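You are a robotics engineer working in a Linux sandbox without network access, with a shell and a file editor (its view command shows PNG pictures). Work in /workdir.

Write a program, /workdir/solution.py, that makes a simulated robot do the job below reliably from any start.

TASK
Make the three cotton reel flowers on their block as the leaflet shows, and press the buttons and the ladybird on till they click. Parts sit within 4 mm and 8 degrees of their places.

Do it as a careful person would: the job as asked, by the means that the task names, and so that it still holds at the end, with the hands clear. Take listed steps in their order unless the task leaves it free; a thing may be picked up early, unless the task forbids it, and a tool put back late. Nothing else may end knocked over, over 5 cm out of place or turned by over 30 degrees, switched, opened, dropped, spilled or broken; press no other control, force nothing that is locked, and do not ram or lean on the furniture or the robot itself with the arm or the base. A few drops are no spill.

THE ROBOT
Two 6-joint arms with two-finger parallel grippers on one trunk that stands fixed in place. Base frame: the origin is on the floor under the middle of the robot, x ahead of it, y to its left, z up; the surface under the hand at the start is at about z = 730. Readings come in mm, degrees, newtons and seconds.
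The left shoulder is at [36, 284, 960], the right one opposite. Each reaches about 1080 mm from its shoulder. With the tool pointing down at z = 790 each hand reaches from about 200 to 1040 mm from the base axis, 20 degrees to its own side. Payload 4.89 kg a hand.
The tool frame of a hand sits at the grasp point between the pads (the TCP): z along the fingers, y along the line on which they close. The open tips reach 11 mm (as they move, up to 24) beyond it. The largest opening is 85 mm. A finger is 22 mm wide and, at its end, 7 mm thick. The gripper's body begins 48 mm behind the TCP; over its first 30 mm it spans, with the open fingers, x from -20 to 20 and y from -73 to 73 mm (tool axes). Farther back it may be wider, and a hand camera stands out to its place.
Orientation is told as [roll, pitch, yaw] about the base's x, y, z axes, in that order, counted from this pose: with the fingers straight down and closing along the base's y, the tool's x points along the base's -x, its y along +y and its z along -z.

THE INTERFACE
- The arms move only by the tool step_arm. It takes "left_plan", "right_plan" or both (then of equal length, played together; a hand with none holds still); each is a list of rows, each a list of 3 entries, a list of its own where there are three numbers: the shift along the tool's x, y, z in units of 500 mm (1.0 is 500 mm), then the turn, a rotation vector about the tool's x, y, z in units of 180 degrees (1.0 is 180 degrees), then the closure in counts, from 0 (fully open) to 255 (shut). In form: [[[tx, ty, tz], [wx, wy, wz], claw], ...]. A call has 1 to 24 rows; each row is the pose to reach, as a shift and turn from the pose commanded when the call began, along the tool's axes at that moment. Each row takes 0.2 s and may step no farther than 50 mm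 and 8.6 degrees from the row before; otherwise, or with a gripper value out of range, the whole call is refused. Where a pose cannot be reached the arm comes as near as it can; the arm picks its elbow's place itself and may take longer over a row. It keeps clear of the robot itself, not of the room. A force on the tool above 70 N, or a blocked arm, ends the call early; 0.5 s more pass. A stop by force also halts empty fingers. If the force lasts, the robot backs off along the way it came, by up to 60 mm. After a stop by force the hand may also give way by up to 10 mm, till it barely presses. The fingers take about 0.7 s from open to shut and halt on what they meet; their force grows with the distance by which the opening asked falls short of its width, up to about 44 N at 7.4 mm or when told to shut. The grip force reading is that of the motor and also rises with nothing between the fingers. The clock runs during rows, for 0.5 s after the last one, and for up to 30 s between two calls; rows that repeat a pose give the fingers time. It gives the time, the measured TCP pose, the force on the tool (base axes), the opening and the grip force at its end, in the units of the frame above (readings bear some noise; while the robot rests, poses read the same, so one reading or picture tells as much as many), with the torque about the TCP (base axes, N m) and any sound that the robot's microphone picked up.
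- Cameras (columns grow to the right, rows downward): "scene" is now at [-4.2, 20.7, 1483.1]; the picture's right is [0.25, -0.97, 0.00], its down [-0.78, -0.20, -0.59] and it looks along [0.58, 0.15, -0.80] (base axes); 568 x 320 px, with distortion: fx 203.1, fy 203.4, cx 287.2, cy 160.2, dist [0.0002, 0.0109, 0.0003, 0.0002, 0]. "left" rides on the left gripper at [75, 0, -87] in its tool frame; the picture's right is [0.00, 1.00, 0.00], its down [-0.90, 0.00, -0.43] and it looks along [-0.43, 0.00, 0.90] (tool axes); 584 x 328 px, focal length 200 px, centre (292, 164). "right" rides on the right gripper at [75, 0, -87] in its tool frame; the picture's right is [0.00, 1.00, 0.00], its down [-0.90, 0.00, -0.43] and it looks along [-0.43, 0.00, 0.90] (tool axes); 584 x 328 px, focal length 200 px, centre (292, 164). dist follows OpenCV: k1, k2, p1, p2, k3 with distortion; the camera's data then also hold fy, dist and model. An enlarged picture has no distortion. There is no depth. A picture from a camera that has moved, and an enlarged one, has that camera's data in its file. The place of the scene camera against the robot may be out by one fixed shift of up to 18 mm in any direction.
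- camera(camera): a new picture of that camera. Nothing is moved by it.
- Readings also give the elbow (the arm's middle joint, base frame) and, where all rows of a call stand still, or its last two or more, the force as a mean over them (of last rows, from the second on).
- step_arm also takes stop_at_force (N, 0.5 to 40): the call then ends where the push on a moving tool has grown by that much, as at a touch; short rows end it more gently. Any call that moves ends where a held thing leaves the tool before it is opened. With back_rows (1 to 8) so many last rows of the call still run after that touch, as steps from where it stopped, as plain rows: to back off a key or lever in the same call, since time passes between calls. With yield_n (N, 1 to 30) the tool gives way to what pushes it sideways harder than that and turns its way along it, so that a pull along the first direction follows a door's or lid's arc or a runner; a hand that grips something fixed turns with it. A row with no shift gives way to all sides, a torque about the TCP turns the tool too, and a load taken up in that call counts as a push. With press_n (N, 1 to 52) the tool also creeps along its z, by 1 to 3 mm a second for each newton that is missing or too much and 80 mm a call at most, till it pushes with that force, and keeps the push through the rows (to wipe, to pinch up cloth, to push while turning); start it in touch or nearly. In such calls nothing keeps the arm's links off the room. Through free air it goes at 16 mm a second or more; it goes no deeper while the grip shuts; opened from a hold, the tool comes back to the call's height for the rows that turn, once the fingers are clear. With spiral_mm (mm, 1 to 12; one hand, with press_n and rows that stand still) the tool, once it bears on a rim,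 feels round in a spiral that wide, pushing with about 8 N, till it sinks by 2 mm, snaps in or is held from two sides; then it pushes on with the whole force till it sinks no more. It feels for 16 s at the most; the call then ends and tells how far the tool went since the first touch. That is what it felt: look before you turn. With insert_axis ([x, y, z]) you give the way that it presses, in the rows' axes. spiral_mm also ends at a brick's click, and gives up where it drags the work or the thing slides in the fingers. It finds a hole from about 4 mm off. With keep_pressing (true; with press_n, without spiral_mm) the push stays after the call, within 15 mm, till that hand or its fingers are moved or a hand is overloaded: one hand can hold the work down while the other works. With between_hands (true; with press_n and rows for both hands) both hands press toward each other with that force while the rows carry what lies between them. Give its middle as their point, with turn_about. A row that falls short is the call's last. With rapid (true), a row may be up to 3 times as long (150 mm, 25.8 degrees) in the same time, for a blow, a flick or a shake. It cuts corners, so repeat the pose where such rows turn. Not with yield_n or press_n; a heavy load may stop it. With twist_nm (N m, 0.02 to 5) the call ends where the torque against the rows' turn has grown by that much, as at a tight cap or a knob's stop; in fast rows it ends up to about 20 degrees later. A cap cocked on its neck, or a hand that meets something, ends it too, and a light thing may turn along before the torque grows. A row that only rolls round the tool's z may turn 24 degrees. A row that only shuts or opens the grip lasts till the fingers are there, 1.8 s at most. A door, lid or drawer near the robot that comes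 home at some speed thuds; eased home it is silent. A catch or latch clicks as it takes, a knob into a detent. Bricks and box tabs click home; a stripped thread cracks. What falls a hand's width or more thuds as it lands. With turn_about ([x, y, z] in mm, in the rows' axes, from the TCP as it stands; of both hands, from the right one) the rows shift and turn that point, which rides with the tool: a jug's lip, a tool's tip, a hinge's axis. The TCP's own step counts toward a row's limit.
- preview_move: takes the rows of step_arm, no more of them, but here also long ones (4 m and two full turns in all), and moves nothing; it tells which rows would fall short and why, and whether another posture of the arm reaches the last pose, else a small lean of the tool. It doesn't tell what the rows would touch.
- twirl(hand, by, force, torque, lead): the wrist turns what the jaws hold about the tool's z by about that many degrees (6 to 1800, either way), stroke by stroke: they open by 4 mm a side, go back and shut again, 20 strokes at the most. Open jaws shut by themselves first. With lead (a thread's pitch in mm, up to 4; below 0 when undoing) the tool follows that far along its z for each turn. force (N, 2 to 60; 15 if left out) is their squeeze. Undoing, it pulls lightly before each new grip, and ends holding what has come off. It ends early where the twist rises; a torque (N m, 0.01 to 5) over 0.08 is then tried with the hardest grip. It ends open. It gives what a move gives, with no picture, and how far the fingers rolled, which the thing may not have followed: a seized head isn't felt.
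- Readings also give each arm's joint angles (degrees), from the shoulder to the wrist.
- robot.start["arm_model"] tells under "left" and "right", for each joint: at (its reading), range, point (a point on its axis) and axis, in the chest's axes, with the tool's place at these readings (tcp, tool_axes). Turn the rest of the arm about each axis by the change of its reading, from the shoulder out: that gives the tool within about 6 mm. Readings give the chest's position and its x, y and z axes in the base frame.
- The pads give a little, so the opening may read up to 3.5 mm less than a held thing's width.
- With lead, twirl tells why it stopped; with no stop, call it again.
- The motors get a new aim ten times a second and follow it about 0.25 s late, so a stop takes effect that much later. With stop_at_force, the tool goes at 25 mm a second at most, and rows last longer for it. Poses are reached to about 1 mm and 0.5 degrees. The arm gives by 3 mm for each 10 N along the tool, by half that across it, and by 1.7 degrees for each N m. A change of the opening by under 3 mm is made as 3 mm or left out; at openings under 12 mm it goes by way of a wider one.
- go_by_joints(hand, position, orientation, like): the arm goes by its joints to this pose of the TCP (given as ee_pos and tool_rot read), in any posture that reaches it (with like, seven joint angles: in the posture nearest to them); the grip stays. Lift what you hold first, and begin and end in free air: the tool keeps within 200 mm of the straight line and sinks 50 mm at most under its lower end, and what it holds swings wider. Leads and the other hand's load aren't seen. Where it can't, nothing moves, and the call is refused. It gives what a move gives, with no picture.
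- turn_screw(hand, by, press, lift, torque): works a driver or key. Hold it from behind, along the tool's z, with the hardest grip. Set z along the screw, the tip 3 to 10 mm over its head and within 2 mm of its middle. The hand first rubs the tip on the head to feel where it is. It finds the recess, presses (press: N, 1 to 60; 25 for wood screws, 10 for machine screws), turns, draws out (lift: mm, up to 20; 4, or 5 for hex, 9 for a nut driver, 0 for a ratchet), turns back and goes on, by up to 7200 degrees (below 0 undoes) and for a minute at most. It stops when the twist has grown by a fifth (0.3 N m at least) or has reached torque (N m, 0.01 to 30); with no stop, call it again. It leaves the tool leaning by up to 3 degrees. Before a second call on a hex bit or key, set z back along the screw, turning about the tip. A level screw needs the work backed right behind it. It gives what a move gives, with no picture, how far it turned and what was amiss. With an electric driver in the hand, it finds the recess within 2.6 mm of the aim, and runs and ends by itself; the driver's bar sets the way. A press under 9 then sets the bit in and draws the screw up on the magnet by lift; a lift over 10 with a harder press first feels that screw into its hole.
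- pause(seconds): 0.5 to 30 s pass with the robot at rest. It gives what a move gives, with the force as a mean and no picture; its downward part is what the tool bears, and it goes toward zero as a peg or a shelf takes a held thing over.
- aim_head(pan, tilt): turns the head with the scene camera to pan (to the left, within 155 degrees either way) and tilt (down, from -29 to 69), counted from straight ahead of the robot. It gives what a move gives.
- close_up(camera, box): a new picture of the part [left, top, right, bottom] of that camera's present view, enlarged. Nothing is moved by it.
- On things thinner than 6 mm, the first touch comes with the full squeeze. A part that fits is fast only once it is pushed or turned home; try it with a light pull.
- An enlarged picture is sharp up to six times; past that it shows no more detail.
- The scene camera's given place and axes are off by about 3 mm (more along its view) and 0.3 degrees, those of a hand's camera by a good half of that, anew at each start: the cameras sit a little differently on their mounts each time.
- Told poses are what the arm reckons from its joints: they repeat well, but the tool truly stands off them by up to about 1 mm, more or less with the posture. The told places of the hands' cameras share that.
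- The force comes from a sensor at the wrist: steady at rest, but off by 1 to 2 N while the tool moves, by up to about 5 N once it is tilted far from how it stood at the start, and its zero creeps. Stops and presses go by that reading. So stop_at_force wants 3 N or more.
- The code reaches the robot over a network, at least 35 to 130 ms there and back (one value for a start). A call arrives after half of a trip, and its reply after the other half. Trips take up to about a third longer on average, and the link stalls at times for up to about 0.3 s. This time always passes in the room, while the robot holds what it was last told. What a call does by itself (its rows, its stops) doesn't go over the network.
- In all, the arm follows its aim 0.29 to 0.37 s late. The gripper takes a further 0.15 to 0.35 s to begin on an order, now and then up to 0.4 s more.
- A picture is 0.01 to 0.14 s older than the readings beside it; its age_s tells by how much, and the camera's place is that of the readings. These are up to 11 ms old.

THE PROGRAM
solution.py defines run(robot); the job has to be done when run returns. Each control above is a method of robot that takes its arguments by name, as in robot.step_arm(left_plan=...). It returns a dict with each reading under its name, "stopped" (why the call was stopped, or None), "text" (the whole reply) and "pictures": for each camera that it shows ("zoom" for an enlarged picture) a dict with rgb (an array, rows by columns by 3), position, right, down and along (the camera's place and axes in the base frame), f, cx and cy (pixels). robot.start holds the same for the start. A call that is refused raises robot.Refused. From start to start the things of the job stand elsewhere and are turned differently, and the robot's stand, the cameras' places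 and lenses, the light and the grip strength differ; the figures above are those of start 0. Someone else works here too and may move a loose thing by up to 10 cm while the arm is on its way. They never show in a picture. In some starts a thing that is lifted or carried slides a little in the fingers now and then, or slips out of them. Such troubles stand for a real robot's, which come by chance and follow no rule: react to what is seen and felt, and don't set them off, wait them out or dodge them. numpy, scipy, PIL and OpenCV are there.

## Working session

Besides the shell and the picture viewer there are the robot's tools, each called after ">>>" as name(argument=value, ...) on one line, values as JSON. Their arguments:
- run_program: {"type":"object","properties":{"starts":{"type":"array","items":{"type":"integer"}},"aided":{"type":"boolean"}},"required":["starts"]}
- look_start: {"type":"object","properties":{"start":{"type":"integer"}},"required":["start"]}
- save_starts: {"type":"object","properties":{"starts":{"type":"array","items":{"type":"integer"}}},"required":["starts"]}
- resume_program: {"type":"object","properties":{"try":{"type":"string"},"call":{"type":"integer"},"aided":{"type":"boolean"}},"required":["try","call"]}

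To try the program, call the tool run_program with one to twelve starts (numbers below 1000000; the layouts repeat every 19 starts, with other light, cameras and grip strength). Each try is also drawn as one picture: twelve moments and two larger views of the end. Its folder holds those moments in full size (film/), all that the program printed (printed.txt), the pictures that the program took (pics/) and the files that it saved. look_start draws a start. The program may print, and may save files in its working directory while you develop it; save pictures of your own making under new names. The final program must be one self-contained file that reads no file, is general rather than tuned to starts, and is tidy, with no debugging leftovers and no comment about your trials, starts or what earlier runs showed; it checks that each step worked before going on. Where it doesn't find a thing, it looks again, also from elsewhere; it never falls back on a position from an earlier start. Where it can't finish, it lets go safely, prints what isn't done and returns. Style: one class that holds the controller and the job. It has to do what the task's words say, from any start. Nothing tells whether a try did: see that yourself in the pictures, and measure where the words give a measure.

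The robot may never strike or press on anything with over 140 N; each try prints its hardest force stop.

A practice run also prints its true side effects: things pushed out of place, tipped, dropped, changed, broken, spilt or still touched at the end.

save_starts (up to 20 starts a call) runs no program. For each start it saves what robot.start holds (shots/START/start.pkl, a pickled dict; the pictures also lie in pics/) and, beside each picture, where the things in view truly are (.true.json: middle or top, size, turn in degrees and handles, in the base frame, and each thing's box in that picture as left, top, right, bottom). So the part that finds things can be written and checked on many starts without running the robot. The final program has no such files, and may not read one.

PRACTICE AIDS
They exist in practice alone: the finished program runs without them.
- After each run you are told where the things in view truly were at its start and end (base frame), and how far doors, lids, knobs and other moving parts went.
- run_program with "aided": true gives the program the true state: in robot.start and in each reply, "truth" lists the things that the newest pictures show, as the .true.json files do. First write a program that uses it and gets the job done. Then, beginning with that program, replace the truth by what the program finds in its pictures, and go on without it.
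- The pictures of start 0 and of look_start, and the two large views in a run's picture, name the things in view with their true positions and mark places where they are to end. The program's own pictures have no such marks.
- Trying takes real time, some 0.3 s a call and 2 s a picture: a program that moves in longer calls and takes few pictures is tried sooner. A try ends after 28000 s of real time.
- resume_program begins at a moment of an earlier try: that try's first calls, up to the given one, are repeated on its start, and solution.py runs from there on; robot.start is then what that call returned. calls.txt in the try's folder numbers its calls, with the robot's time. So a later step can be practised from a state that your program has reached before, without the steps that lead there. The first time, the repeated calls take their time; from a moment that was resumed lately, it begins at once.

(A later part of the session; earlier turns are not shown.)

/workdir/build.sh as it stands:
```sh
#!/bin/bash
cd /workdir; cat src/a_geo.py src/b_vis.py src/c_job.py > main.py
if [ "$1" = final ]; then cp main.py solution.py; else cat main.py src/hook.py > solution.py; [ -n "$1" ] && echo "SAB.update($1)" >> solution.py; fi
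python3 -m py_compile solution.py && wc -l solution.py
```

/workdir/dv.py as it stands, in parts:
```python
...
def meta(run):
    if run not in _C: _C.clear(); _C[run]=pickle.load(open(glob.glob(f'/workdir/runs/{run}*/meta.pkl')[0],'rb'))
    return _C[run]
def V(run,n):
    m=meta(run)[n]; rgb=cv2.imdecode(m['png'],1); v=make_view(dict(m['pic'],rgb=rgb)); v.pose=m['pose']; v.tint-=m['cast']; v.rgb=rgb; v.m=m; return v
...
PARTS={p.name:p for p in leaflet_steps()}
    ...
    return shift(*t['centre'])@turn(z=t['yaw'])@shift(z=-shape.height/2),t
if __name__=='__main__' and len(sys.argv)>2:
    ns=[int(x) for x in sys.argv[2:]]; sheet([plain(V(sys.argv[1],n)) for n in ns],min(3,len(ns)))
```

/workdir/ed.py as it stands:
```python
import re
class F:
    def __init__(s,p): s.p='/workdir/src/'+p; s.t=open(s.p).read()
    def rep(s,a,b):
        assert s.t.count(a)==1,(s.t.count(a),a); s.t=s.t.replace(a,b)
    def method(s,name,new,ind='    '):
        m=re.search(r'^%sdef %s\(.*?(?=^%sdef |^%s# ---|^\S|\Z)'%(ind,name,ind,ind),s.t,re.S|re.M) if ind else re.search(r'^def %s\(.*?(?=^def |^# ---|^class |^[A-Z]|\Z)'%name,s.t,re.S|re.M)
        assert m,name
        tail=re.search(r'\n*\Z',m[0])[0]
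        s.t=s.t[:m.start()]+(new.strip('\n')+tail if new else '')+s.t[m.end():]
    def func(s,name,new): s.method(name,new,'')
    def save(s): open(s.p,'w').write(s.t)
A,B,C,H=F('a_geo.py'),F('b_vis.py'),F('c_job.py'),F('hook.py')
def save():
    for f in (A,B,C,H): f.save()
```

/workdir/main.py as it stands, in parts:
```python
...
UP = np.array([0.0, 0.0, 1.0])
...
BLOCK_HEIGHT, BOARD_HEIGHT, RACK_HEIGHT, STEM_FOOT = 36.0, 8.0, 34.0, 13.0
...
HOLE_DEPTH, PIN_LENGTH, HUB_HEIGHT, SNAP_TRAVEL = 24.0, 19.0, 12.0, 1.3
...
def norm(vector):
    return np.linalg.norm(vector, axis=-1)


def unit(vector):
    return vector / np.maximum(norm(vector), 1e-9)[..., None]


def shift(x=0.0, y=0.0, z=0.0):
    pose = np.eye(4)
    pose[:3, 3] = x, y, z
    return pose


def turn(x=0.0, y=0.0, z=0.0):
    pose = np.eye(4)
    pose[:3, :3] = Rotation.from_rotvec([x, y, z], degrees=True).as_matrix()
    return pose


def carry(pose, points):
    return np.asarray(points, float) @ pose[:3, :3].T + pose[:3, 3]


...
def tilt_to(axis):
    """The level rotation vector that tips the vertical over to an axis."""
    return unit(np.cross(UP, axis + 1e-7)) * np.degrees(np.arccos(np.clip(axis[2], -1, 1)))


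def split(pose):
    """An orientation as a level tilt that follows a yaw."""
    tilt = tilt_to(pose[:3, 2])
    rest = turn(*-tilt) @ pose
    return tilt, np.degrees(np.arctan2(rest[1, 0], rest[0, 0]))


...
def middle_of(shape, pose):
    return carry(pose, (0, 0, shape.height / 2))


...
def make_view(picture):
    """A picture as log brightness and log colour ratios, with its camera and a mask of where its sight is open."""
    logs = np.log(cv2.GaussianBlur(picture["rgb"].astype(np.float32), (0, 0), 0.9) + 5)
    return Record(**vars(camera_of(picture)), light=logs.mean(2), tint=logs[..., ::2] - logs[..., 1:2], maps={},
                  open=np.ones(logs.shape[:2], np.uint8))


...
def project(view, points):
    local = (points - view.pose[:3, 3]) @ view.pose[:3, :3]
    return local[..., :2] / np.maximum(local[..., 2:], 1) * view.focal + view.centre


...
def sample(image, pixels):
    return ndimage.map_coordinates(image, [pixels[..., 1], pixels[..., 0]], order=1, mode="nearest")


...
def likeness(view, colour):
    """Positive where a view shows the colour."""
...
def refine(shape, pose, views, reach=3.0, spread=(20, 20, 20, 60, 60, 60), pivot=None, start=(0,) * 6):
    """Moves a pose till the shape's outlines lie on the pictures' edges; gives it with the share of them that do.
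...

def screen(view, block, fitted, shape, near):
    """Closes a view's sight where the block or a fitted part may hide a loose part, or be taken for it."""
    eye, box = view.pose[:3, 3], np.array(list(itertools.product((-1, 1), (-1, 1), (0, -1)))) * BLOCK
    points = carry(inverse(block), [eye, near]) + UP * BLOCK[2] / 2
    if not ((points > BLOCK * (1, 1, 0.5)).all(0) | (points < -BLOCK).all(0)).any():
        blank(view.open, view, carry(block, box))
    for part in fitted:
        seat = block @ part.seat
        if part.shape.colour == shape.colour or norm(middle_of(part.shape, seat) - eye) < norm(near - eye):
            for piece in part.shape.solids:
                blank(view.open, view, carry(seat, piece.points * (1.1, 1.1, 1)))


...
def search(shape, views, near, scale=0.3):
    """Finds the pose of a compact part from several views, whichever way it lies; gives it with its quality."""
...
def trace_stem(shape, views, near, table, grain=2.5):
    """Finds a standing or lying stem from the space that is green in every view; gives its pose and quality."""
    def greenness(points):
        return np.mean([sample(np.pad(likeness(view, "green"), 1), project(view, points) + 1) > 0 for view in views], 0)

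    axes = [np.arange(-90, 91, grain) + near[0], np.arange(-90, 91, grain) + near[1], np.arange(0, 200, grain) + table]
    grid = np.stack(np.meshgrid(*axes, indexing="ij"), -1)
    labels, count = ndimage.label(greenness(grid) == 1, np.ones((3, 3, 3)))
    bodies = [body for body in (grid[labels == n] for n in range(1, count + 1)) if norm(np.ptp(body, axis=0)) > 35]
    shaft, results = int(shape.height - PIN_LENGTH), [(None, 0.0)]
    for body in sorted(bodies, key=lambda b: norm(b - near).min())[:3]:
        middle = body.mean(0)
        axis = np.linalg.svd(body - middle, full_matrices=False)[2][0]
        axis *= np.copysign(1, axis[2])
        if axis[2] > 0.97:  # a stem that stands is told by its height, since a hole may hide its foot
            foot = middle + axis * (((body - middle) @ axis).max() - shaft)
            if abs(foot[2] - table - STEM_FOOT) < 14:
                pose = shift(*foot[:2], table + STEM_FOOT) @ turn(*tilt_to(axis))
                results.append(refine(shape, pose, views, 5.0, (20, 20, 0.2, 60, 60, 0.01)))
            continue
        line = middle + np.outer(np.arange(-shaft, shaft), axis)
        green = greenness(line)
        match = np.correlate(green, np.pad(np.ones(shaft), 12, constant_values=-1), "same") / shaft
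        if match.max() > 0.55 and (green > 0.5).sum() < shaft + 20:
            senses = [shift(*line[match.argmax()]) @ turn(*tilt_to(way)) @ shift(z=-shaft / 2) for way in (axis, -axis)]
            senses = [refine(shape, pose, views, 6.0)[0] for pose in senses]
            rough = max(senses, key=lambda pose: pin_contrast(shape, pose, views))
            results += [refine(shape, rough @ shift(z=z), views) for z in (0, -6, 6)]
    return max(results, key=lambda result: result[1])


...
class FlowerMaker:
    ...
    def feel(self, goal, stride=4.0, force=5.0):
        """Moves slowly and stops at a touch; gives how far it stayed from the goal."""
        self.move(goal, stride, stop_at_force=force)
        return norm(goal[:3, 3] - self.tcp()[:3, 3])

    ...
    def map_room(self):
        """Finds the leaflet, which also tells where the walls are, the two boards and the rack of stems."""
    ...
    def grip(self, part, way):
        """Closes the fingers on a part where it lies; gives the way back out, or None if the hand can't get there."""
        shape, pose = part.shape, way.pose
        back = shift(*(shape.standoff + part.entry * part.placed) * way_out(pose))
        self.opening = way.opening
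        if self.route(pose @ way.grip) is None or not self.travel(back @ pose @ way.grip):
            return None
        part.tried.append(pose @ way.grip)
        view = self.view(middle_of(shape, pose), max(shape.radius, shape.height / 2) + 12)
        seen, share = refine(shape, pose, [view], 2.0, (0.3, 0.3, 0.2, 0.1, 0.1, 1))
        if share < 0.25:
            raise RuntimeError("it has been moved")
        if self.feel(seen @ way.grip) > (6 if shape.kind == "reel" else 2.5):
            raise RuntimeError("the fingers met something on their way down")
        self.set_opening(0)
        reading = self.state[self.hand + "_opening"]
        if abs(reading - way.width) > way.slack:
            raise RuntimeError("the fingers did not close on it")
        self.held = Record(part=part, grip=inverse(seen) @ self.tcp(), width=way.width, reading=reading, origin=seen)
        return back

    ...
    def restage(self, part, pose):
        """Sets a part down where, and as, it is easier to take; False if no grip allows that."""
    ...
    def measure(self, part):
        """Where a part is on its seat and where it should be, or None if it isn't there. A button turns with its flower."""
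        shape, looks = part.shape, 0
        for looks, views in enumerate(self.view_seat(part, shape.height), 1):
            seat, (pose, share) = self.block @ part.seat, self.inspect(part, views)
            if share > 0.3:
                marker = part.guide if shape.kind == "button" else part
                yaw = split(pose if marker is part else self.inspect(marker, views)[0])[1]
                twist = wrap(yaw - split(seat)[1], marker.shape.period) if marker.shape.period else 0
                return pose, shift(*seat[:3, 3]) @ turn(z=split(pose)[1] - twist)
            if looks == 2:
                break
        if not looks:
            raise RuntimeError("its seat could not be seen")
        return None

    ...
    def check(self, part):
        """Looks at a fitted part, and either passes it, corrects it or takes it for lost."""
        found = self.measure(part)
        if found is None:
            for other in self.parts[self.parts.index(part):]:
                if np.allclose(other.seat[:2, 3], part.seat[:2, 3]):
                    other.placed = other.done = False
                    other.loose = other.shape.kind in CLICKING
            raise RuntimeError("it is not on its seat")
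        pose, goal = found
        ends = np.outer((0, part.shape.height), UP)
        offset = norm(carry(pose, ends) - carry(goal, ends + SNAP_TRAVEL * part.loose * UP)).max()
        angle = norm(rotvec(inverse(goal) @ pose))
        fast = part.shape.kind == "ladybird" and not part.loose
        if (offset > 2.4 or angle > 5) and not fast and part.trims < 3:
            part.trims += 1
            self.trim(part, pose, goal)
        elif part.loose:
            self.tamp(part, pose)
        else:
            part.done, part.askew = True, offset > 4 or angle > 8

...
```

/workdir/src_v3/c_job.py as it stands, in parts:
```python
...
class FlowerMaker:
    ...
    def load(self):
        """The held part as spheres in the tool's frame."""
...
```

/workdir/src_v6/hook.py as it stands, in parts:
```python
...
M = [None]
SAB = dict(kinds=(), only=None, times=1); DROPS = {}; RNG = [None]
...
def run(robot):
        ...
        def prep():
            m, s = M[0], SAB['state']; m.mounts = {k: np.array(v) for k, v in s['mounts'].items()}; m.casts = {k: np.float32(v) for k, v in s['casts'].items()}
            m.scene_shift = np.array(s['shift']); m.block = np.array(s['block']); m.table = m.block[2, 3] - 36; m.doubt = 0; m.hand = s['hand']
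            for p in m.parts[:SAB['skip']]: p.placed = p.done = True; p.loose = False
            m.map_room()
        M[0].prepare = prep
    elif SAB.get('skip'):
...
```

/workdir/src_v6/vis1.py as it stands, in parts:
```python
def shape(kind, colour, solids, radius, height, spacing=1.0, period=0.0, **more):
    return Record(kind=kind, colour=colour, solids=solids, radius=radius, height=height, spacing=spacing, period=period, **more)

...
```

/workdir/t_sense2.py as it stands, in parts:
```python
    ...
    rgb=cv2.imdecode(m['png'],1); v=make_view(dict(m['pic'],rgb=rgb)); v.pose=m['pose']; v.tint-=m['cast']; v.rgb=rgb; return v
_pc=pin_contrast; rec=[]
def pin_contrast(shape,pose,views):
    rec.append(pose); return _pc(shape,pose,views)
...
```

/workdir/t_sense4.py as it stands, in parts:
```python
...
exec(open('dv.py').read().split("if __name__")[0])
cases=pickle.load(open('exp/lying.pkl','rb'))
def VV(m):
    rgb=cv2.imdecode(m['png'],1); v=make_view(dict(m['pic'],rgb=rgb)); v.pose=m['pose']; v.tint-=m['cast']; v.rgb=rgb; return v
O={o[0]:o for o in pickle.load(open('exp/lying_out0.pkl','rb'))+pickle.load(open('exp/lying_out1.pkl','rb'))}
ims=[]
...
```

View /workdir/pics/m.png

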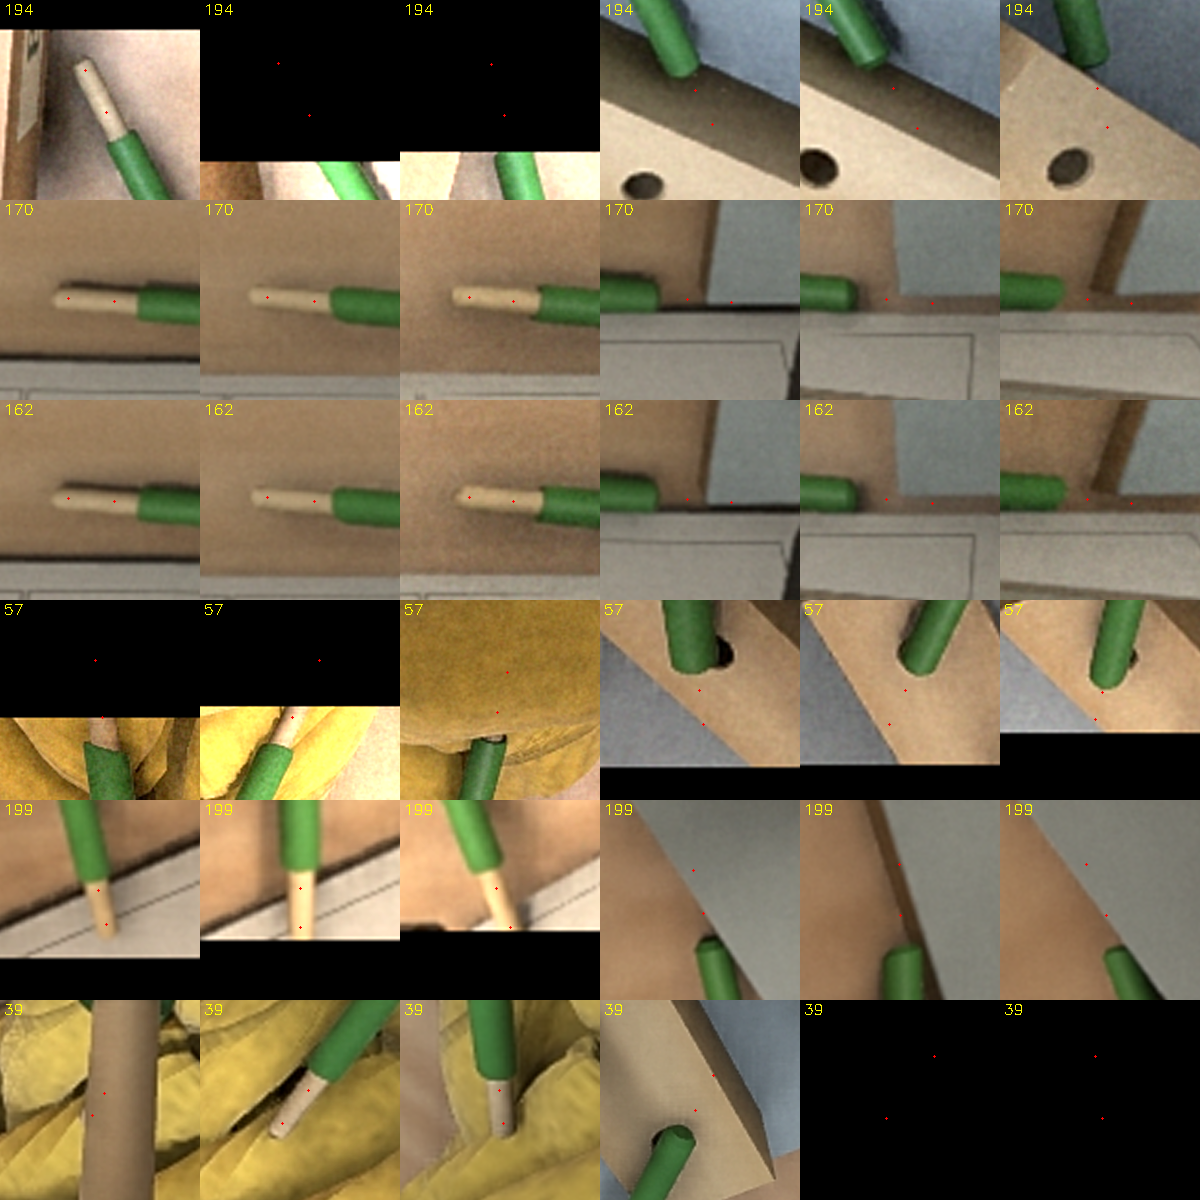

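```bash
cd /workdir && cat > t_sense3.py <<'E'
import sys,glob,pickle
exec(open('dv.py').read().split("if __name__")[0])
cases=pickle.load(open('exp/lying.pkl','rb'))
def VV(m):
    rgb=cv2.imdecode(m['png'],1); v=make_view(dict(m['pic'],rgb=rgb)); v.pose=m['pose']; v.tint-=m['cast']; v.rgb=rgb; return v
def new(shape,pose,views,mode,w=6):
    pin = carry(pose, np.outer(shape.height - np.arange(4, PIN_LENGTH - 3), UP)); s=[]
    for view in views:
        side=w * unit(np.cross(pose[:3, 2], view.pose[:3, 3] - pin[0]))
        px=[project(view,pin+k*side) for k in (0,1,-1)]
        ok=np.all([sample(np.pad(view.open,1).astype(np.float32),p+1)>0.99 for p in px],0)
        if ok.sum()<3: continue
        L=np.dstack([view.light,view.tint])
        c,a,b=(np.stack([sample(L[...,k],p[ok]) for k in range(3)],1) for p in px)
        d1,d2=c-a,c-b
        if mode==0: v=np.maximum(np.minimum(d1[:,0],d2[:,0]),0)
        if mode==1: v=np.sqrt(np.maximum((d1*d2).sum(1),0))*(d1[:,0]+d2[:,0]>-0.1)
        if mode==2: v=np.maximum(np.minimum(d1[:,0],d2[:,0]),0)+np.sqrt(np.maximum((d1*d2)[:,1:].sum(1),0))*(d1[:,0]+d2[:,0]>-0.2)
        s.append(np.median(v))
    return np.mean(s) if s else 0.04
R=[]
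for i,rec,pose,q in pickle.load(open('exp/lying_out0.pkl','rb'))+pickle.load(open('exp/lying_out1.pkl','rb')):
    run,ns,p,t,ms,table=cases[i]; shape=PARTS[t['name'].replace(' green','')].shape; views=[VV(m) for m in ms]
    pair=sorted(rec[:2],key=lambda P:norm(middle_of(shape,P)-t['centre']))
    if norm(middle_of(shape,pair[0])-t['centre'])>10: continue
    R.append([i]+[new(shape,P,views,m,w) for m,w in ((0,6),(1,6),(2,6),(0,4.5),(1,4.5),(2,4.5)) for P in pair])
R=np.array(R); print(len(R)); np.set_printoptions(precision=3)
for k in (1,3,5,7,9,11):
    o=np.argsort(R[:,k]-R[:,k+1])[:4]; print(k, R[o][:,[0,k,k+1]].ravel())
    print('right pct',np.percentile(R[:,k],[0,2,10,50]),'wrong',np.percentile(R[:,k+1],[50,90,98,100]))
E
python3 t_sense3.py
```

```text
217
1 [167.      0.      0.    149.      0.      0.    147.      0.002   0.    145.      0.002   0.   ]
right pct [0.    0.004 0.069 0.176] wrong [0.    0.001 0.007 0.017]
3 [149.      0.014   0.    153.      0.027   0.001 152.      0.035   0.005  58.      0.049   0.016]
right pct [0.014 0.04  0.161 0.322] wrong [0.    0.023 0.045 0.087]
5 [149.      0.044   0.015 153.      0.042   0.013 183.      0.054   0.012 152.      0.049   0.005]
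right pct [0.042 0.054 0.139 0.315] wrong [0.004 0.046 0.095 0.11 ]
7 [ 58.      0.007   0.     51.      0.049   0.    209.      0.065   0.     57.      0.074   0.   ]
right pct [0.007 0.079 0.139 0.224] wrong [0.    0.    0.002 0.013]
9 [ 58.      0.      0.008 209.      0.099   0.    206.      0.149   0.005 201.      0.155   0.005]
right pct [0.    0.156 0.224 0.385] wrong [0.002 0.024 0.039 0.062]
11 [ 58.      0.089   0.014 209.      0.118   0.003 206.      0.125   0.005 207.      0.128   0.002]
right pct [0.089 0.141 0.208 0.372] wrong [0.004 0.038 0.073 0.078]
```

```bash
cd /workdir && cat > e1.py <<'E'
from ed import *
B.func('pin_contrast','''
def pin_line(shape, pose):
    return carry(pose, np.outer(shape.height - np.arange(4, PIN_LENGTH - 3), UP))


def pin_ridge(shape, pose, views):
    """How much lighter than on both its sides the views show the place where this pose of a stem has its pin."""
    pin, total = pin_line(shape, pose), 0.0
    for view in views:
        side = 4.5 * unit(np.cross(pose[:3, 2], view.pose[:3, 3] - pin[0]))
        middle, *flanks = (sample(np.pad(view.light, 1), project(view, pin + k * side) + 1) for k in (0, 1, -1))
        total += max(np.median(middle - np.maximum(*flanks)), -0.02)
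    return total


def greenness(views, points):
    """For each point, the share of the views that show it green."""
    return np.mean([sample(np.pad(likeness(view, "green"), 1), project(view, points) + 1) > 0 for view in views], 0)
''')
B.rep('''    def greenness(points):
        return np.mean([sample(np.pad(likeness(view, "green"), 1), project(view, points) + 1) > 0 for view in views], 0)

''','')
B.rep('ndimage.label(greenness(grid) == 1','ndimage.label(greenness(views, grid) == 1')
B.rep('green = greenness(line)','green = greenness(views, line)')
B.rep('pin_contrast(shape, pose, views))','pin_ridge(shape, pose, views))')
B.rep('''            if abs(foot[2] - table - STEM_FOOT) < 14:
                pose = shift(*foot[:2], table + STEM_FOOT) @ turn(*tilt_to(axis))
                results.append(''','''            level = table + STEM_FOOT if body[:, 2].min() > table + 20 else body[:, 2].min()
            pose = shift(*foot[:2], level) @ turn(*tilt_to(axis))
            if abs(foot[2] - level) < 14 and greenness(views, pin_line(shape, pose)).mean() < 0.3:
                results.append(''')
C.rep('''            raise RuntimeError("the fingers met something on their way down")
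''','''            raise RuntimeError("the fingers met something on their way down")
        if shape.kind == "stem" and pose[2, 2] < 0.7:  # it is so thin that the fingers have to go right down
            self.feel(shift(z=-3) @ seen @ way.grip, 1.0, 4.0)
''')
save()
E
python3 e1.py && ./build.sh && sed -i 's/_pc=pin_contrast/_pc=pin_ridge/; s/^def pin_contrast/def pin_ridge/' t_sense2.py && (python3 t_sense2.py 0 > o1.txt & python3 t_sense2.py 1 > o2.txt; wait); cat o1.txt o2.txt
cat > t_stand.py <<'E'
import sys,glob,pickle
exec(open('dv.py').read().split("if __name__")[0])
for f in sorted(glob.glob('runs/04*/meta.pkl')):
    run=f.split('/')[1]; M=meta(run); G={}
    for m in M:
        if m['cam']!='scene' and 'examine' in m['stack']: G.setdefault(tuple(np.round(m['point'],3)),[]).append(m['n'])
    for p,ns in G.items():
        if len(ns)!=3: continue
        T=[t for n in ns for t in M[n]['truth'] if 'green stem' in t['name'] and t['tilt']<20 and norm((np.array(t['centre'])-p)[:2])<25]
        if not T or M[ns[0]]['pic']['f']*100/ max(np.linalg.norm(M[ns[0]]['pose'][:3,3]-p),1)>260: continue
        t=T[0]; views=[V(run,n) for n in ns]; s=''
        for size in ('short','medium','long'):
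            shape=PARTS[size+' stem'].shape; pose,q=trace_stem(shape,views,np.array(p),M[ns[0]]['block'][2,3]-36)
            if pose is not None: s+=' %s e%.1f q%.2f g%.2f'%(size,norm(middle_of(shape,pose)-t['centre']),q,greenness(views,pin_line(shape,pose)).mean())
        ok=s.split()[:1]==t['name'].split()[:1] and len(s.split())==4 and float(s.split()[1][1:])<2.5 and s.endswith('g0.00')
        print('ok' if ok else '%s %s %s %s |%s'%(run,ns,t['name'],t['centre'],s))
E
python3 t_stand.py | sort | uniq -c
```

```text
1940 solution.py
142 025_start15 [146, 147, 148] err 4.6 q 0.73
156 025_start6 [87, 88, 89] err 4.2 q 0.81
160 025_start6 [131, 132, 133] err 4.4 q 0.76
206 042_start92 [97, 98, 99] err 4.9 q 0.73
169 029_start18 [47, 48, 49] err 4.4 q 0.76
      1 041_start76 [45, 46, 47] short green stem [585.0, 422.0, 801.0] | short e0.9 q0.63 g0.00 medium e59.5 q0.71 g0.00
      1 041_start76 [62, 63, 64] long green stem [585.0, 538.0, 828.0] | medium e59.7 q0.67 g0.00 long e0.4 q0.77 g0.00
      1 041_start77 [45, 46, 47] short green stem [571.0, 366.0, 801.0] | short e1.2 q0.57 g0.00 medium e58.9 q0.64 g0.00
      1 041_start77 [62, 63, 64] long green stem [568.0, 482.0, 828.0] | medium e60.2 q0.62 g0.00 long e0.5 q0.72 g0.00
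      1 041_start78 [45, 46, 47] short green stem [635.0, 322.0, 801.0] | short e1.0 q0.64 g0.00 medium e59.7 q0.73 g0.00
      1 041_start78 [62, 63, 64] long green stem [635.0, 438.0, 828.0] | medium e59.7 q0.66 g0.00 long e0.3 q0.77 g0.00
      1 041_start79 [44, 45, 46] short green stem [634.0, 422.0, 801.0] | short e1.0 q0.63 g0.00 medium e59.9 q0.72 g0.00
      1 041_start79 [61, 62, 63] long green stem [635.0, 538.0, 828.0] | medium e59.4 q0.65 g0.00 long e0.6 q0.71 g0.00
      1 041_start80 [45, 46, 47] short green stem [535.0, 322.0, 801.0] | short e0.5 q0.72 g0.00 medium e59.6 q0.75 g0.00
      1 041_start80 [62, 63, 64] long green stem [535.0, 438.0, 828.0] | medium e59.7 q0.67 g0.00 long e0.3 q0.78 g0.00
      1 041_start81 [41, 42, 43] short green stem [535.0, 322.0, 801.0] | short e1.4 q0.68 g0.00 medium e59.5 q0.74 g0.00
      1 041_start81 [58, 59, 60] long green stem [535.0, 438.0, 828.0] | medium e59.9 q0.60 g0.00 long e0.8 q0.70 g0.00
      1 041_start82 [48, 49, 50] short green stem [585.0, 272.0, 801.0] | short e0.8 q0.71 g0.00 medium e60.1 q0.66 g0.00
      1 041_start82 [65, 66, 67] long green stem [585.0, 388.0, 828.0] | medium e59.7 q0.60 g0.00 long e0.4 q0.61 g0.00
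      1 041_start83 [44, 45, 46] short green stem [634.0, 372.0, 801.0] | short e1.0 q0.41 g0.00 medium e59.6 q0.52 g0.00
      1 041_start83 [61, 62, 63] long green stem [635.0, 488.0, 828.0] | medium e59.5 q0.65 g0.00 long e0.5 q0.48 g0.00
      1 041_start84 [45, 46, 47] short green stem [635.0, 372.0, 801.0] | short e1.0 q0.65 g0.00 medium e59.5 q0.73 g0.00
      1 041_start84 [62, 63, 64] long green stem [635.0, 488.0, 828.0] | medium e60.0 q0.72 g0.00 long e0.5 q0.78 g0.00
      1 041_start85 [69, 70, 71] short green stem [585.0, 422.0, 801.0] | short e1.4 q0.47 g0.00 medium e59.4 q0.55 g0.00
      1 041_start85 [86, 87, 88] long green stem [585.0, 538.0, 828.0] | medium e60.2 q0.54 g0.00 long e0.8 q0.58 g0.00
      1 041_start86 [45, 46, 47] short green stem [585.0, 372.0, 801.0] | short e1.3 q0.68 g0.00 medium e58.8 q0.72 g0.00
      1 041_start86 [62, 63, 64] long green stem [585.0, 488.0, 828.0] | medium e60.7 q0.64 g0.00 long e1.1 q0.72 g0.00
      1 041_start87 [44, 45, 46] short green stem [635.0, 422.0, 801.0] | short e1.1 q0.63 g0.00 medium e58.8 q0.69 g0.00
      1 042_start88 [100, 101, 102] long green stem [535.0, 588.0, 828.0] | medium e59.0 q0.58 g0.00 long e0.9 q0.68 g0.00
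      1 042_start88 [23, 24, 25] short green stem [535.0, 472.0, 801.0] | short e1.2 q0.50 g0.00 medium e60.1 q0.64 g0.00
      1 042_start89 [24, 25, 26] short green stem [692.0, 270.0, 801.0] | short e1.1 q0.75 g0.00 medium e59.3 q0.74 g0.00
      1 042_start89 [60, 61, 62] long green stem [693.0, 386.0, 828.0] | medium e59.9 q0.78 g0.00 long e0.6 q0.84 g0.00
      1 042_start90 [103, 104, 105] long green stem [535.0, 488.0, 828.0] | medium e60.2 q0.74 g0.00 long e0.9 q0.77 g0.00
      1 042_start90 [24, 25, 26] short green stem [534.0, 372.0, 801.0] | short e1.1 q0.69 g0.00 medium e58.9 q0.73 g0.00
      1 042_start91 [106, 107, 108] long green stem [568.0, 437.0, 828.0] | medium e59.9 q0.69 g0.00 long e0.8 q0.79 g0.00
      1 042_start91 [24, 25, 26] short green stem [569.0, 321.0, 801.0] | short e1.3 q0.69 g0.00 medium e59.2 q0.75 g0.00
      1 042_start91 [36, 37, 38] medium green stem [569.0, 379.0, 814.0] | medium e1.0 q0.73 g0.00 long e59.3 q0.77 g0.00
      1 042_start91 [65, 66, 67] medium green stem [569.0, 379.0, 814.0] | medium e0.9 q0.70 g0.00 long e59.1 q0.79 g0.00
      1 042_start92 [23, 24, 25] short green stem [685.0, 472.0, 801.0] | short e1.0 q0.64 g0.00 medium e59.0 q0.66 g0.00
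      1 042_start92 [56, 57, 58] long green stem [685.0, 588.0, 828.0] | medium e60.2 q0.60 g0.00 long e0.6 q0.64 g0.00
      1 042_start93 [23, 24, 25] short green stem [685.0, 422.0, 801.0] | short e1.5 q0.55 g0.00 medium e59.9 q0.65 g0.00
      1 042_start93 [52, 53, 54] long green stem [685.0, 538.0, 828.0] | medium e59.2 q0.65 g0.00 long e1.0 q0.72 g0.00
      1 042_start94 [102, 103, 104] short green stem [466.0, 5.0, 787.0] |
      1 042_start94 [120, 121, 122] long green stem [535.0, 388.0, 828.0] | medium e59.4 q0.64 g0.00 long e0.5 q0.76 g0.00
      1 042_start94 [142, 143, 144] medium green stem [535.0, 330.0, 814.0] | medium e0.7 q0.66 g0.00 long e61.0 q0.65 g0.00
      1 042_start94 [145, 146, 147] long green stem [533.0, 390.0, 829.0] | medium e61.3 q0.71 g0.00 long e1.4 q0.70 g0.00
      1 042_start94 [160, 161, 162] medium green stem [535.0, 330.0, 814.0] | medium e0.9 q0.68 g0.00 long e61.3 q0.56 g0.00
      1 042_start94 [178, 179, 180] medium green stem [535.0, 330.0, 814.0] | medium e0.8 q0.73 g0.00 long e61.3 q0.72 g0.00
      1 042_start94 [181, 182, 183] long green stem [533.0, 390.0, 829.0] | medium e61.3 q0.61 g0.00 long e1.4 q0.68 g0.00
      1 042_start94 [217, 218, 219] long green stem [533.0, 390.0, 829.0] | medium e61.4 q0.64 g0.00 long e1.4 q0.68 g0.00
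      1 042_start94 [24, 25, 26] short green stem [535.0, 272.0, 801.0] | short e1.0 q0.53 g0.00 medium e59.7 q0.66 g0.00
      1 042_start94 [253, 254, 255] short green stem [466.0, 5.0, 787.0] | short e7.7 q0.67 g0.00
      1 042_start94 [256, 257, 258] long green stem [533.0, 390.0, 829.0] | medium e61.2 q0.63 g0.00 long e1.5 q0.64 g0.00
      1 042_start94 [280, 281, 282] long green stem [533.0, 390.0, 829.0] | medium e61.7 q0.75 g0.00 long e1.4 q0.75 g0.00
      1 042_start94 [291, 292, 293] long green stem [542.0, 392.0, 829.0] | medium e61.2 q0.75 g0.00 long e1.6 q0.71 g0.00
      1 042_start94 [38, 39, 40] short green stem [466.0, 5.0, 787.0] |
      1 042_start94 [51, 52, 53] long green stem [535.0, 388.0, 828.0] | medium e59.1 q0.66 g0.00 long e0.9 q0.64 g0.00
      1 042_start94 [70, 71, 72] long green stem [535.0, 388.0, 828.0] | medium e59.5 q0.61 g0.00 long e0.5 q0.74 g0.00
      1 042_start94 [82, 83, 84] short green stem [466.0, 5.0, 787.0] |
      1 042_start94 [95, 96, 97] long green stem [535.0, 388.0, 828.0] | medium e59.2 q0.70 g0.00 long e0.6 q0.74 g0.00
      1 042_start95 [24, 25, 26] short green stem [585.0, 422.0, 801.0] | short e1.5 q0.46 g0.00 medium e58.6 q0.54 g0.00
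      1 042_start95 [53, 54, 55] long green stem [585.0, 538.0, 828.0] | medium e60.2 q0.71 g0.00 long e1.0 q0.70 g0.00
     27 ok
```

```bash
cd /workdir && python3 dv.py 042_start94 38 39 40 253 254 255
```

```text
(no output)
```

View /workdir/pics/m.png

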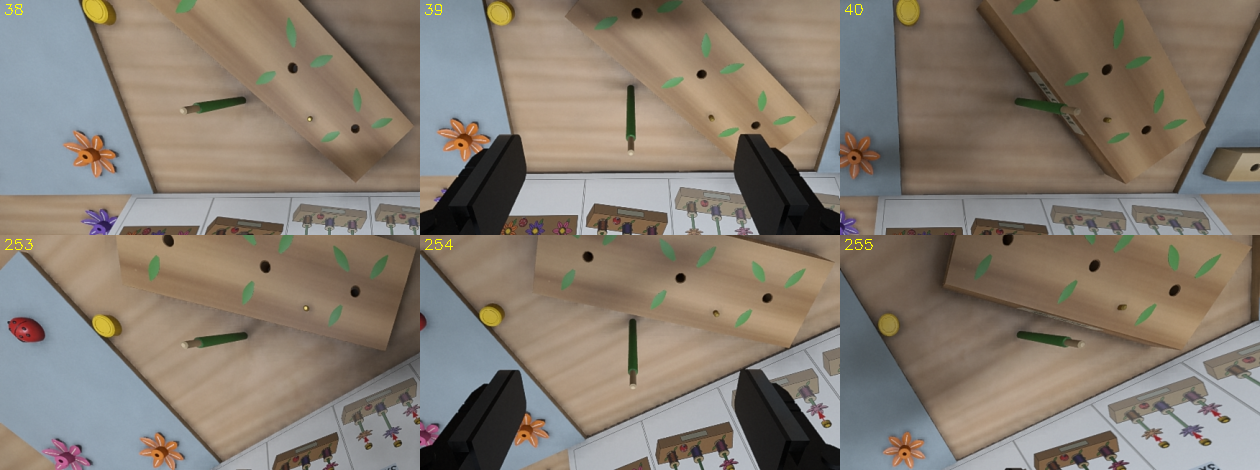

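```bash
cd /workdir && cat > t_x.py <<'E'
exec(open('dv.py').read().split("if __name__")[0])
for run,ns in (('042_start94',(38,39,40)),('042_start94',(82,83,84)),('042_start94',(253,254,255)),('042_start94',(24,25,26)),('042_start94',(51,52,53)),('042_start93',(23,24,25)),('042_start95',(24,25,26)),('041_start83',(44,45,46))):
    views=[V(run,n) for n in ns]; near=views[0].m['point']; table=views[0].m['block'][2,3]-36; grain=2.5
    axes = [np.arange(-90, 91, grain) + near[0], np.arange(-90, 91, grain) + near[1], np.arange(0, 200, grain) + table]
    grid = np.stack(np.meshgrid(*axes, indexing="ij"), -1)
    labels, count = ndimage.label(greenness(views,grid) == 1, np.ones((3, 3, 3)))
    for b in (grid[labels == n] for n in range(1, count + 1)):
        if norm(np.ptp(b,axis=0))>20: print(ns,b.mean(0),b[:,2].min()-table,b[:,2].max()-table,len(b), np.linalg.svd(b-b.mean(0),full_matrices=False)[2][0])
E
python3 t_x.py
```

```text
(38, 39, 40) [388.11 -15.75 765.61] 25.0 47.5 62 [ 0.06 -0.4  -0.91]
(38, 39, 40) [408.06  71.99 766.49] 30.0 42.5 47 [ 0.95 -0.01  0.31]
(38, 39, 40) [444.31  44.27 765.55] 25.0 45.0 71 [ 0.4  -0.42 -0.81]
(38, 39, 40) [466.01   5.55 787.81] 15.0 90.0 203 [ 0.03 -0.   -1.  ]
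(82, 83, 84) [388.48 -16.57 764.42] 25.0 42.5 54 [0.04 0.35 0.93]
(82, 83, 84) [408.35  71.95 766.39] 30.0 42.5 51 [0.99 0.05 0.15]
(82, 83, 84) [444.04  44.65 765.27] 25.0 45.0 70 [ 0.33 -0.31 -0.89]
(82, 83, 84) [466.14   5.16 783.53] 7.5 87.5 158 [ 0.01 -0.01 -1.  ]
(253, 254, 255) [387.53 -15.55 765.93] 27.5 45.0 62 [-0.41  0.91  0.04]
(253, 254, 255) [443.88  44.43 765.65] 27.5 42.5 56 [ 0.47 -0.88  0.04]
(253, 254, 255) [465.77   5.34 784.75] 7.5 90.0 162 [-0.01  0.01  1.  ]
(24, 25, 26) [534.9  271.63 800.73] 27.5 105.0 193 [-0.   -0.02  1.  ]
(24, 25, 26) [534.84 329.66 813.33] 30.0 135.0 304 [ 0. -0.  1.]
(51, 52, 53) [535.18 330.39 814.19] 27.5 135.0 271 [ 0.01 -0.   -1.  ]
(51, 52, 53) [535.59 388.32 827.8 ] 27.5 160.0 337 [0. 0. 1.]
(23, 24, 25) [684.37 422.47 797.68] 30.0 102.5 172 [0. 0. 1.]
(23, 24, 25) [684.3  480.16 815.72] 32.5 132.5 219 [-0.01  0.   -1.  ]
(24, 25, 26) [584.42 421.35 796.84] 30.0 102.5 164 [ 0. -0. -1.]
(24, 25, 26) [584.29 479.14 811.67] 32.5 132.5 205 [0. 0. 1.]
(44, 45, 46) [634.8  372.17 796.38] 30.0 102.5 168 [ 0. -0. -1.]
(44, 45, 46) [634.77 430.04 811.81] 30.0 130.0 230 [0. 0. 1.]
```

```bash
cd /workdir && cat > e1.py <<'E'
from ed import *
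B.rep('''            level = table + STEM_FOOT if body[:, 2].min() > table + 20 else body[:, 2].min()
            pose = shift(*foot[:2], level) @ turn(*tilt_to(axis))
            if abs(foot[2] - level) < 14 and greenness(views, pin_line(shape, pose)).mean() < 0.3:
                results.append(refine(shape, pose, views, 5.0, (20, 20, 0.2, 60, 60, 0.01)))
''','''            level, play = (STEM_FOOT, 0.2) if body[:, 2].min() > table + 22 else (BOARD_HEIGHT / 2, 5)
            pose = shift(*foot[:2], table + level) @ turn(*tilt_to(axis))
            if abs(foot[2] - pose[2, 3]) < 14 and not green_tipped(shape, pose, views):
                results.append(refine(shape, pose, views, 5.0, (20, 20, play, 60, 60, 0.01)))
''')
B.rep('''def screen(view''','''def green_tipped(shape, pose, views):
    """Whether the views show green where this pose of a stem has its pin."""
    return greenness(views, pin_line(shape, pose)).mean() > 0.3


def screen(view''')
save()
E
python3 e1.py && ./build.sh && python3 t_stand.py | grep "start94.*short green"
cat > t_x.py <<'E'
exec(open('dv.py').read().split("if __name__")[0])
import re
for f in sorted(glob.glob('runs/04*/meta.pkl')):
    run=f.split('/')[1]; M=meta(run); out=[]
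    for l in open(f.replace('meta.pkl','log.txt')):
        m=re.search(r'~ refine stem \[(\d+), (\d+)\].*share (\S+).*tilt \S+/(\d+)',l)
        if not m: continue
        views=[V(run,int(m[k])) for k in (1,2)]
        if 'measure' not in views[0].m['stack']: continue
        block=M[min(int(m[2])+2,len(M)-1)]['block']
        part=min((p for p in PARTS.values() if p.shape.kind=='stem'),key=lambda p:norm((carry(block@p.seat,(0,0,0))-views[0].m['point'])[:2]))
        pose,sh=refine(part.shape,block@part.seat,views,6.0,(4,4,2,2,2,.01))
        out.append('%.2f/%.2f%s'%(sh,greenness(views,pin_line(part.shape,pose)).mean(),'*' if int(m[4])>90 else ''))
    print(run,*out)
E
python3 t_x.py
```

```text
1945 solution.py
042_start94 [24, 25, 26] short green stem [535.0, 272.0, 801.0] | short e1.0 q0.53 g0.00 medium e59.7 q0.66 g0.00
040_start46
041_start76 0.75/0.00 0.81/0.00 0.78/0.00
041_start77 0.73/0.00 0.83/0.00 0.79/0.00
041_start78 0.74/0.00 0.83/0.00 0.80/0.00
041_start79 0.74/0.00 0.83/0.00 0.78/0.00
041_start80 0.74/0.00 0.78/0.00 0.82/0.00
041_start81 0.75/0.00 0.78/0.00 0.78/0.00
041_start82 0.70/0.00 0.82/0.00 0.77/0.00
041_start83 0.70/0.00 0.78/0.00 0.73/0.00
041_start84 0.74/0.00 0.83/0.00 0.82/0.00 0.78/0.00
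041_start85 0.73/0.00 0.81/0.00 0.78/0.00
041_start86 0.75/0.00 0.81/0.00 0.77/0.00
041_start87 0.73/0.00 0.81/0.00 0.77/0.00
042_start88 0.73/0.00 0.80/0.00 0.79/0.00 0.84/0.00 0.78/0.00
042_start89 0.69/0.00 0.81/0.00 0.72/0.00 0.70/0.00 0.75/0.00 0.73/0.00
042_start90 0.03/0.00 0.14/0.00 0.73/0.00 0.79/0.00 0.06/0.00 0.15/0.00 0.73/0.00 0.80/0.00 0.73/0.00
042_start91 0.72/0.00 0.47/1.00* 0.44/1.00* 0.46/1.00* 0.52/1.00* 0.74/0.00 0.65/0.00 0.56/1.00* 0.74/0.00
042_start92 0.73/0.00 0.79/0.00 0.76/0.00 0.69/0.00 0.78/0.00 0.76/0.00
042_start93 0.68/0.00 0.76/0.00 0.72/0.00 0.66/0.00 0.71/0.00 0.72/0.00
042_start94 0.80/0.00 0.73/0.00 0.76/0.00 0.74/0.00
042_start95 0.63/0.00 0.08/0.00 0.13/0.00 0.73/0.00 0.63/0.00 0.73/0.00
```

```bash
cd /workdir && cat > e1.py <<'E'
from ed import *
B.rep('pin_line(shape, pose)).mean() > 0.3','pin_line(shape, pose)).mean() > 0.6')
C.rep('''        """Where a part is on its seat and where it should be, or None if it isn't there. A button turns with its flower."""''',
'''        """Where a part is on its seat, where it should be and the views that show it; None if it isn't there.
        A button turns with its flower."""''')
C.rep('''@ turn(z=split(pose)[1] - twist)
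''','''@ turn(z=split(pose)[1] - twist), views
''')
C.rep('''        pose, goal = found
''','''        pose, goal, views = found
''')
C.rep('''        if (offset > 2.4 or angle > 5) and not fast and part.trims < 3:
''','''        if part.shape.kind == "stem" and green_tipped(part.shape, pose, views):
            part.placed = False  # it is upside down, and is laid on its side to be taken anew
            self.restage(part, pose)
        elif (offset > 2.4 or angle > 5) and not fast and part.trims < 3:
''')
H.rep('''            m.map_room()
''','''            if SAB.get('placed'): m.parts[SAB['skip']].placed = True
            m.map_room()
''')
save()
E
python3 e1.py && cat mkres.py && ./build.sh "$(python3 mkres.py 042_start91 462), skip=1, placed=True, only=('stem',), upto=2"; sed -n 460,464p runs/042_start91/calls.txt | cut -c1-150
```

```text
# prints the calibration of an earlier run, for resumes: mkres.py RUN CALL
import sys; RUN,call=sys.argv[1],int(sys.argv[2]); sys.argv=sys.argv[:1]
exec(open('/workdir/dv.py').read())
M=[m for m in meta(RUN) if m['call']<=call]; o=dict(mounts={},casts={})
for m in M:
    c=m['cam']; o['casts'][c]=np.broadcast_to(m['cast'],2).round(4).tolist(); p=camera_of(m['pic']).pose
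    if c=='scene': o['shift']=(m['pose']-p)[:3,3].round(3).tolist()
    else:
        p[:3,3]=m['tcp'][:3,3]-p[:3,:3]@inverse(MOUNT)[:3,3]; o['mounts'][c]=(inverse(p)@m['pose']).round(7).tolist(); o['hand']=c
o['block']=M[-1]['block'].round(7).tolist(); print('state=%r'%o)
1951 solution.py
460 608.8 s step_arm
461 610.2 s step_arm
462 613.8 s step_arm
463 614.1 s preview_move
464 616.2 s step_arm
```

>>> resume_program(try="042_start91", call=462, aided=true)

```text
start 91: the program ran to its end; ended at 1931 s after 1108 calls; force stops 0; side effects: none; picture: runs/043_start91/film.png
truly, at the start (base frame, mm): flower block middle [459.0, 134.0, 751.0], turned 42.0 degrees; short green stem middle [569.0, 321.0, 801.0], turned 91.0 degrees; pink cotton reel middle [506.0, 332.0, 758.0], turned 146.0 degrees; pink tin flower middle [563.0, -202.0, 744.0], turned -96.0 degrees; long green stem middle [568.0, 437.0, 828.0], turned 91.0 degrees; purple cotton reel middle [485.0, 436.0, 758.0], turned 87.0 degrees; purple tin flower middle [520.0, -293.0, 741.0], turned 97.0 degrees; medium green stem middle [569.0, 379.0, 814.0], turned 91.0 degrees; orange cotton reel middle [437.0, 371.0, 758.0], turned -59.0 degrees; orange tin flower middle [335.0, -246.0, 741.0], turned 171.0 degrees; yellow button middle [484.0, -92.0, 743.0], turned -86.0 degrees; yellow button middle [411.0, -259.0, 743.0], turned 77.0 degrees; yellow button middle [641.0, -190.0, 735.0], turned -162.0 degrees; wooden ladybird middle [414.0, -104.0, 745.0], turned -18.0 degrees; flower leaflet middle [714.0, 101.0, 863.0], turned -89.0 degrees; stem board middle [473.0, 378.0, 747.0], turned -89.0 degrees
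truly, at the end (base frame, mm): flower block middle [459.0, 134.0, 751.0], turned 42.0 degrees; short green stem middle [398.0, 79.0, 799.0], turned 102.0 degrees; pink cotton reel middle [506.0, 332.0, 758.0], turned 146.0 degrees; pink tin flower middle [563.0, -202.0, 744.0], turned -96.0 degrees; long green stem middle [457.0, 127.0, 826.0], turned 166.0 degrees; purple cotton reel middle [485.0, 436.0, 758.0], turned 87.0 degrees; purple tin flower middle [520.0, -293.0, 741.0], turned 97.0 degrees; medium green stem middle [569.0, 379.0, 814.0], turned 91.0 degrees; orange cotton reel middle [437.0, 371.0, 758.0], turned -59.0 degrees; orange tin flower middle [335.0, -246.0, 741.0], turned 171.0 degrees; yellow button middle [484.0, -92.0, 743.0], turned -86.0 degrees; yellow button middle [411.0, -259.0, 743.0], turned 77.0 degrees; yellow button middle [641.0, -190.0, 735.0], turned -162.0 degrees; wooden ladybird middle [414.0, -104.0, 745.0], turned -18.0 degrees
long stem: it was not found
long stem: it was not found
long stem: it was not found
long stem: it was not found
long stem: it was not found
long stem: it was not found
long stem: it was not found
long stem: it was not found
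long stem: it was not found
Not done: long stem
```

```bash
cd /workdir && head -60 runs/043_start91/log.txt | grep -v "block <P" | cut -c1-190
```

```text
- feel <T [458.4 133.1 980. ] t0.3 y-70.6> 5.00 15.00 = 0.62
> survey view #10 left
  things pu[ 516 -289]1247 pu[479 432]662 pi[ 562 -201]1468 pi[500 328]584 re[ 415 -103]417 or[431 366]547 or[ 336 -244]1565 ye[720 616]34263 ye[ 637 -187]597 ye[485 -92]467 ye[ 413 -259]446
> check long stem #10 left
  > measure long stem #10 left
    > track_block (view view) #18 left
      - find_block (view view) = True
      = True
    > inspect long stem (view view) #18 left
      ~ refine stem [4, 6] by [-0.   0.6  0.8] [-0.5  0.3 -0. ] share 0.57 err [-0.  -0.4  1. ] tilt 0.6/180 yaw 0.0
      = (<P [459.1 132.7 742.5] t0.6 y42.0> 0.57)
    = (<P [459.1 132.7 742.5] t0.6 y42.0> <P [459.  133.  741.8] t0.0 y42.0> (view view))
  > restage long stem <P [459.1 132.7 742.5] t0.6 y42.0> #18 left
    = False
> fit long stem #18 left
  > locate long stem #18 left
    > examine stem [573.4 383.  818.2] #18 left
      - trace_stem stem (view view view) [573.4 383.  818.2] = (None 0.00)
    > survey view #33 left
      things pu[ 516 -289]1251 pu[479 431]664 pi[ 562 -201]1464 pi[500 328]578 re[ 415 -103]422 or[431 366]545 or[ 336 -244]1602 ye[720 617]34276 ye[ 637 -187]602 ye[485 -92]467 ye[ 413 -259
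    > examine stem [563.5 163.4 743.8] #33 left
      - trace_stem stem (view view view) [563.5 163.4 743.8] = (None 0.00)
    > examine stem [573.2 383.1 818.2] #43 left
      - trace_stem stem (view view view) [573.2 383.1 818.2] = (None 0.00)
    > examine stem [484.6 143.9 829.9] #58 right
      - trace_stem stem (view view view) [484.6 143.9 829.9] = (None 0.00)
    > examine stem [482.9 228.2 743.8] #73 right
      - trace_stem stem (view view view) [482.9 228.2 743.8] = (None 0.00)
    !! MOVED long green stem [459. 134. 826.] [457. 127. 826.] 174
    > examine stem [521.8 -37.6 743.8] #97 left
      - trace_stem stem (view view view) [521.8 -37.6 743.8] = (None 0.00)
    > examine stem [644.1 308.5 743.8] #118 left
      - trace_stem stem (view view view) [644.1 308.5 743.8] = (None 0.00)
!! TROUBLE long stem it was not found
> recover #131 left
  - feel <T [589.8 577.4 971.2] t20.2 y29.8> 5.00 10.00 = 0.41
  > survey None #133 left
    things pu[ 516 -288]1240 pu[479 431]667 pi[ 562 -201]1468 pi[500 328]582 re[ 415 -103]428 or[431 366]545 or[ 336 -244]1593 ye[720 616]34263 ye[ 637 -187]599 ye[485 -92]467 ye[ 413 -259]4
> fit long stem #139 left
  > locate long stem #139 left
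    > examine stem [573.4 383.  818.2] #139 left
      - trace_stem stem (view view view) [573.4 383.  818.2] = (None 0.00)
    > survey view #154 left
      things pu[ 516 -288]1243 pu[479 431]664 pi[ 562 -201]1457 pi[500 329]586 re[ 415 -103]428 or[431 366]545 or[ 336 -244]1587 ye[720 617]34250 ye[ 637 -187]597 ye[485 -92]469 ye[ 413 -259
    > examine stem [573.3 383.2 818.2] #154 left
      - trace_stem stem (view view view) [573.3 383.2 818.2] = (None 0.00)
    > examine stem [564.3 149.4 743.8] #169 right
      - trace_stem stem (view view view) [564.3 149.4 743.8] = (None 0.00)
    > examine stem [482.4 227.7 743.8] #184 right
      - trace_stem stem (view view view) [482.4 227.7 743.8] = (None 0.00)
    > examine stem [521.7 -39.3 743.8] #208 left
      - trace_stem stem (view view view) [521.7 -39.3 743.8] = (None 0.00)
    > examine stem [585.  364.5 804.3] #229 left
      - trace_stem stem (view view view) [585.  364.5 804.3] = (None 0.00)
!! TROUBLE long stem it was not found
> recover #241 left
```

```bash
cd /workdir && cat t_state.py
```

```text
import pickle,time,sys
exec(open('/workdir/main.py').read())
np.set_printoptions(suppress=True,precision=1,linewidth=200)
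start=pickle.load(open('/workdir/shots/0/start.pkl','rb'))
def state(block,leaflet,nplaced,hand='right'):
    M=FlowerMaker(Record(start=start)); M.doubt=0; M.table=730.4
    M.leaflet=shift(*leaflet,730.4); M.boards=[M.leaflet@shift(-140,k*280) for k in(1,-1)]
    M.block=shift(*block[:2],766.4)@turn(z=block[2])
    M.rack=[prism(M.leaflet@shift(-45,280+d),764,4,15,32) for d in (-58,0,58)]
    for p in M.parts[:nplaced]: p.placed=p.done=True
    M.hand=hand; M.part=M.parts[nplaced]
    return M
```

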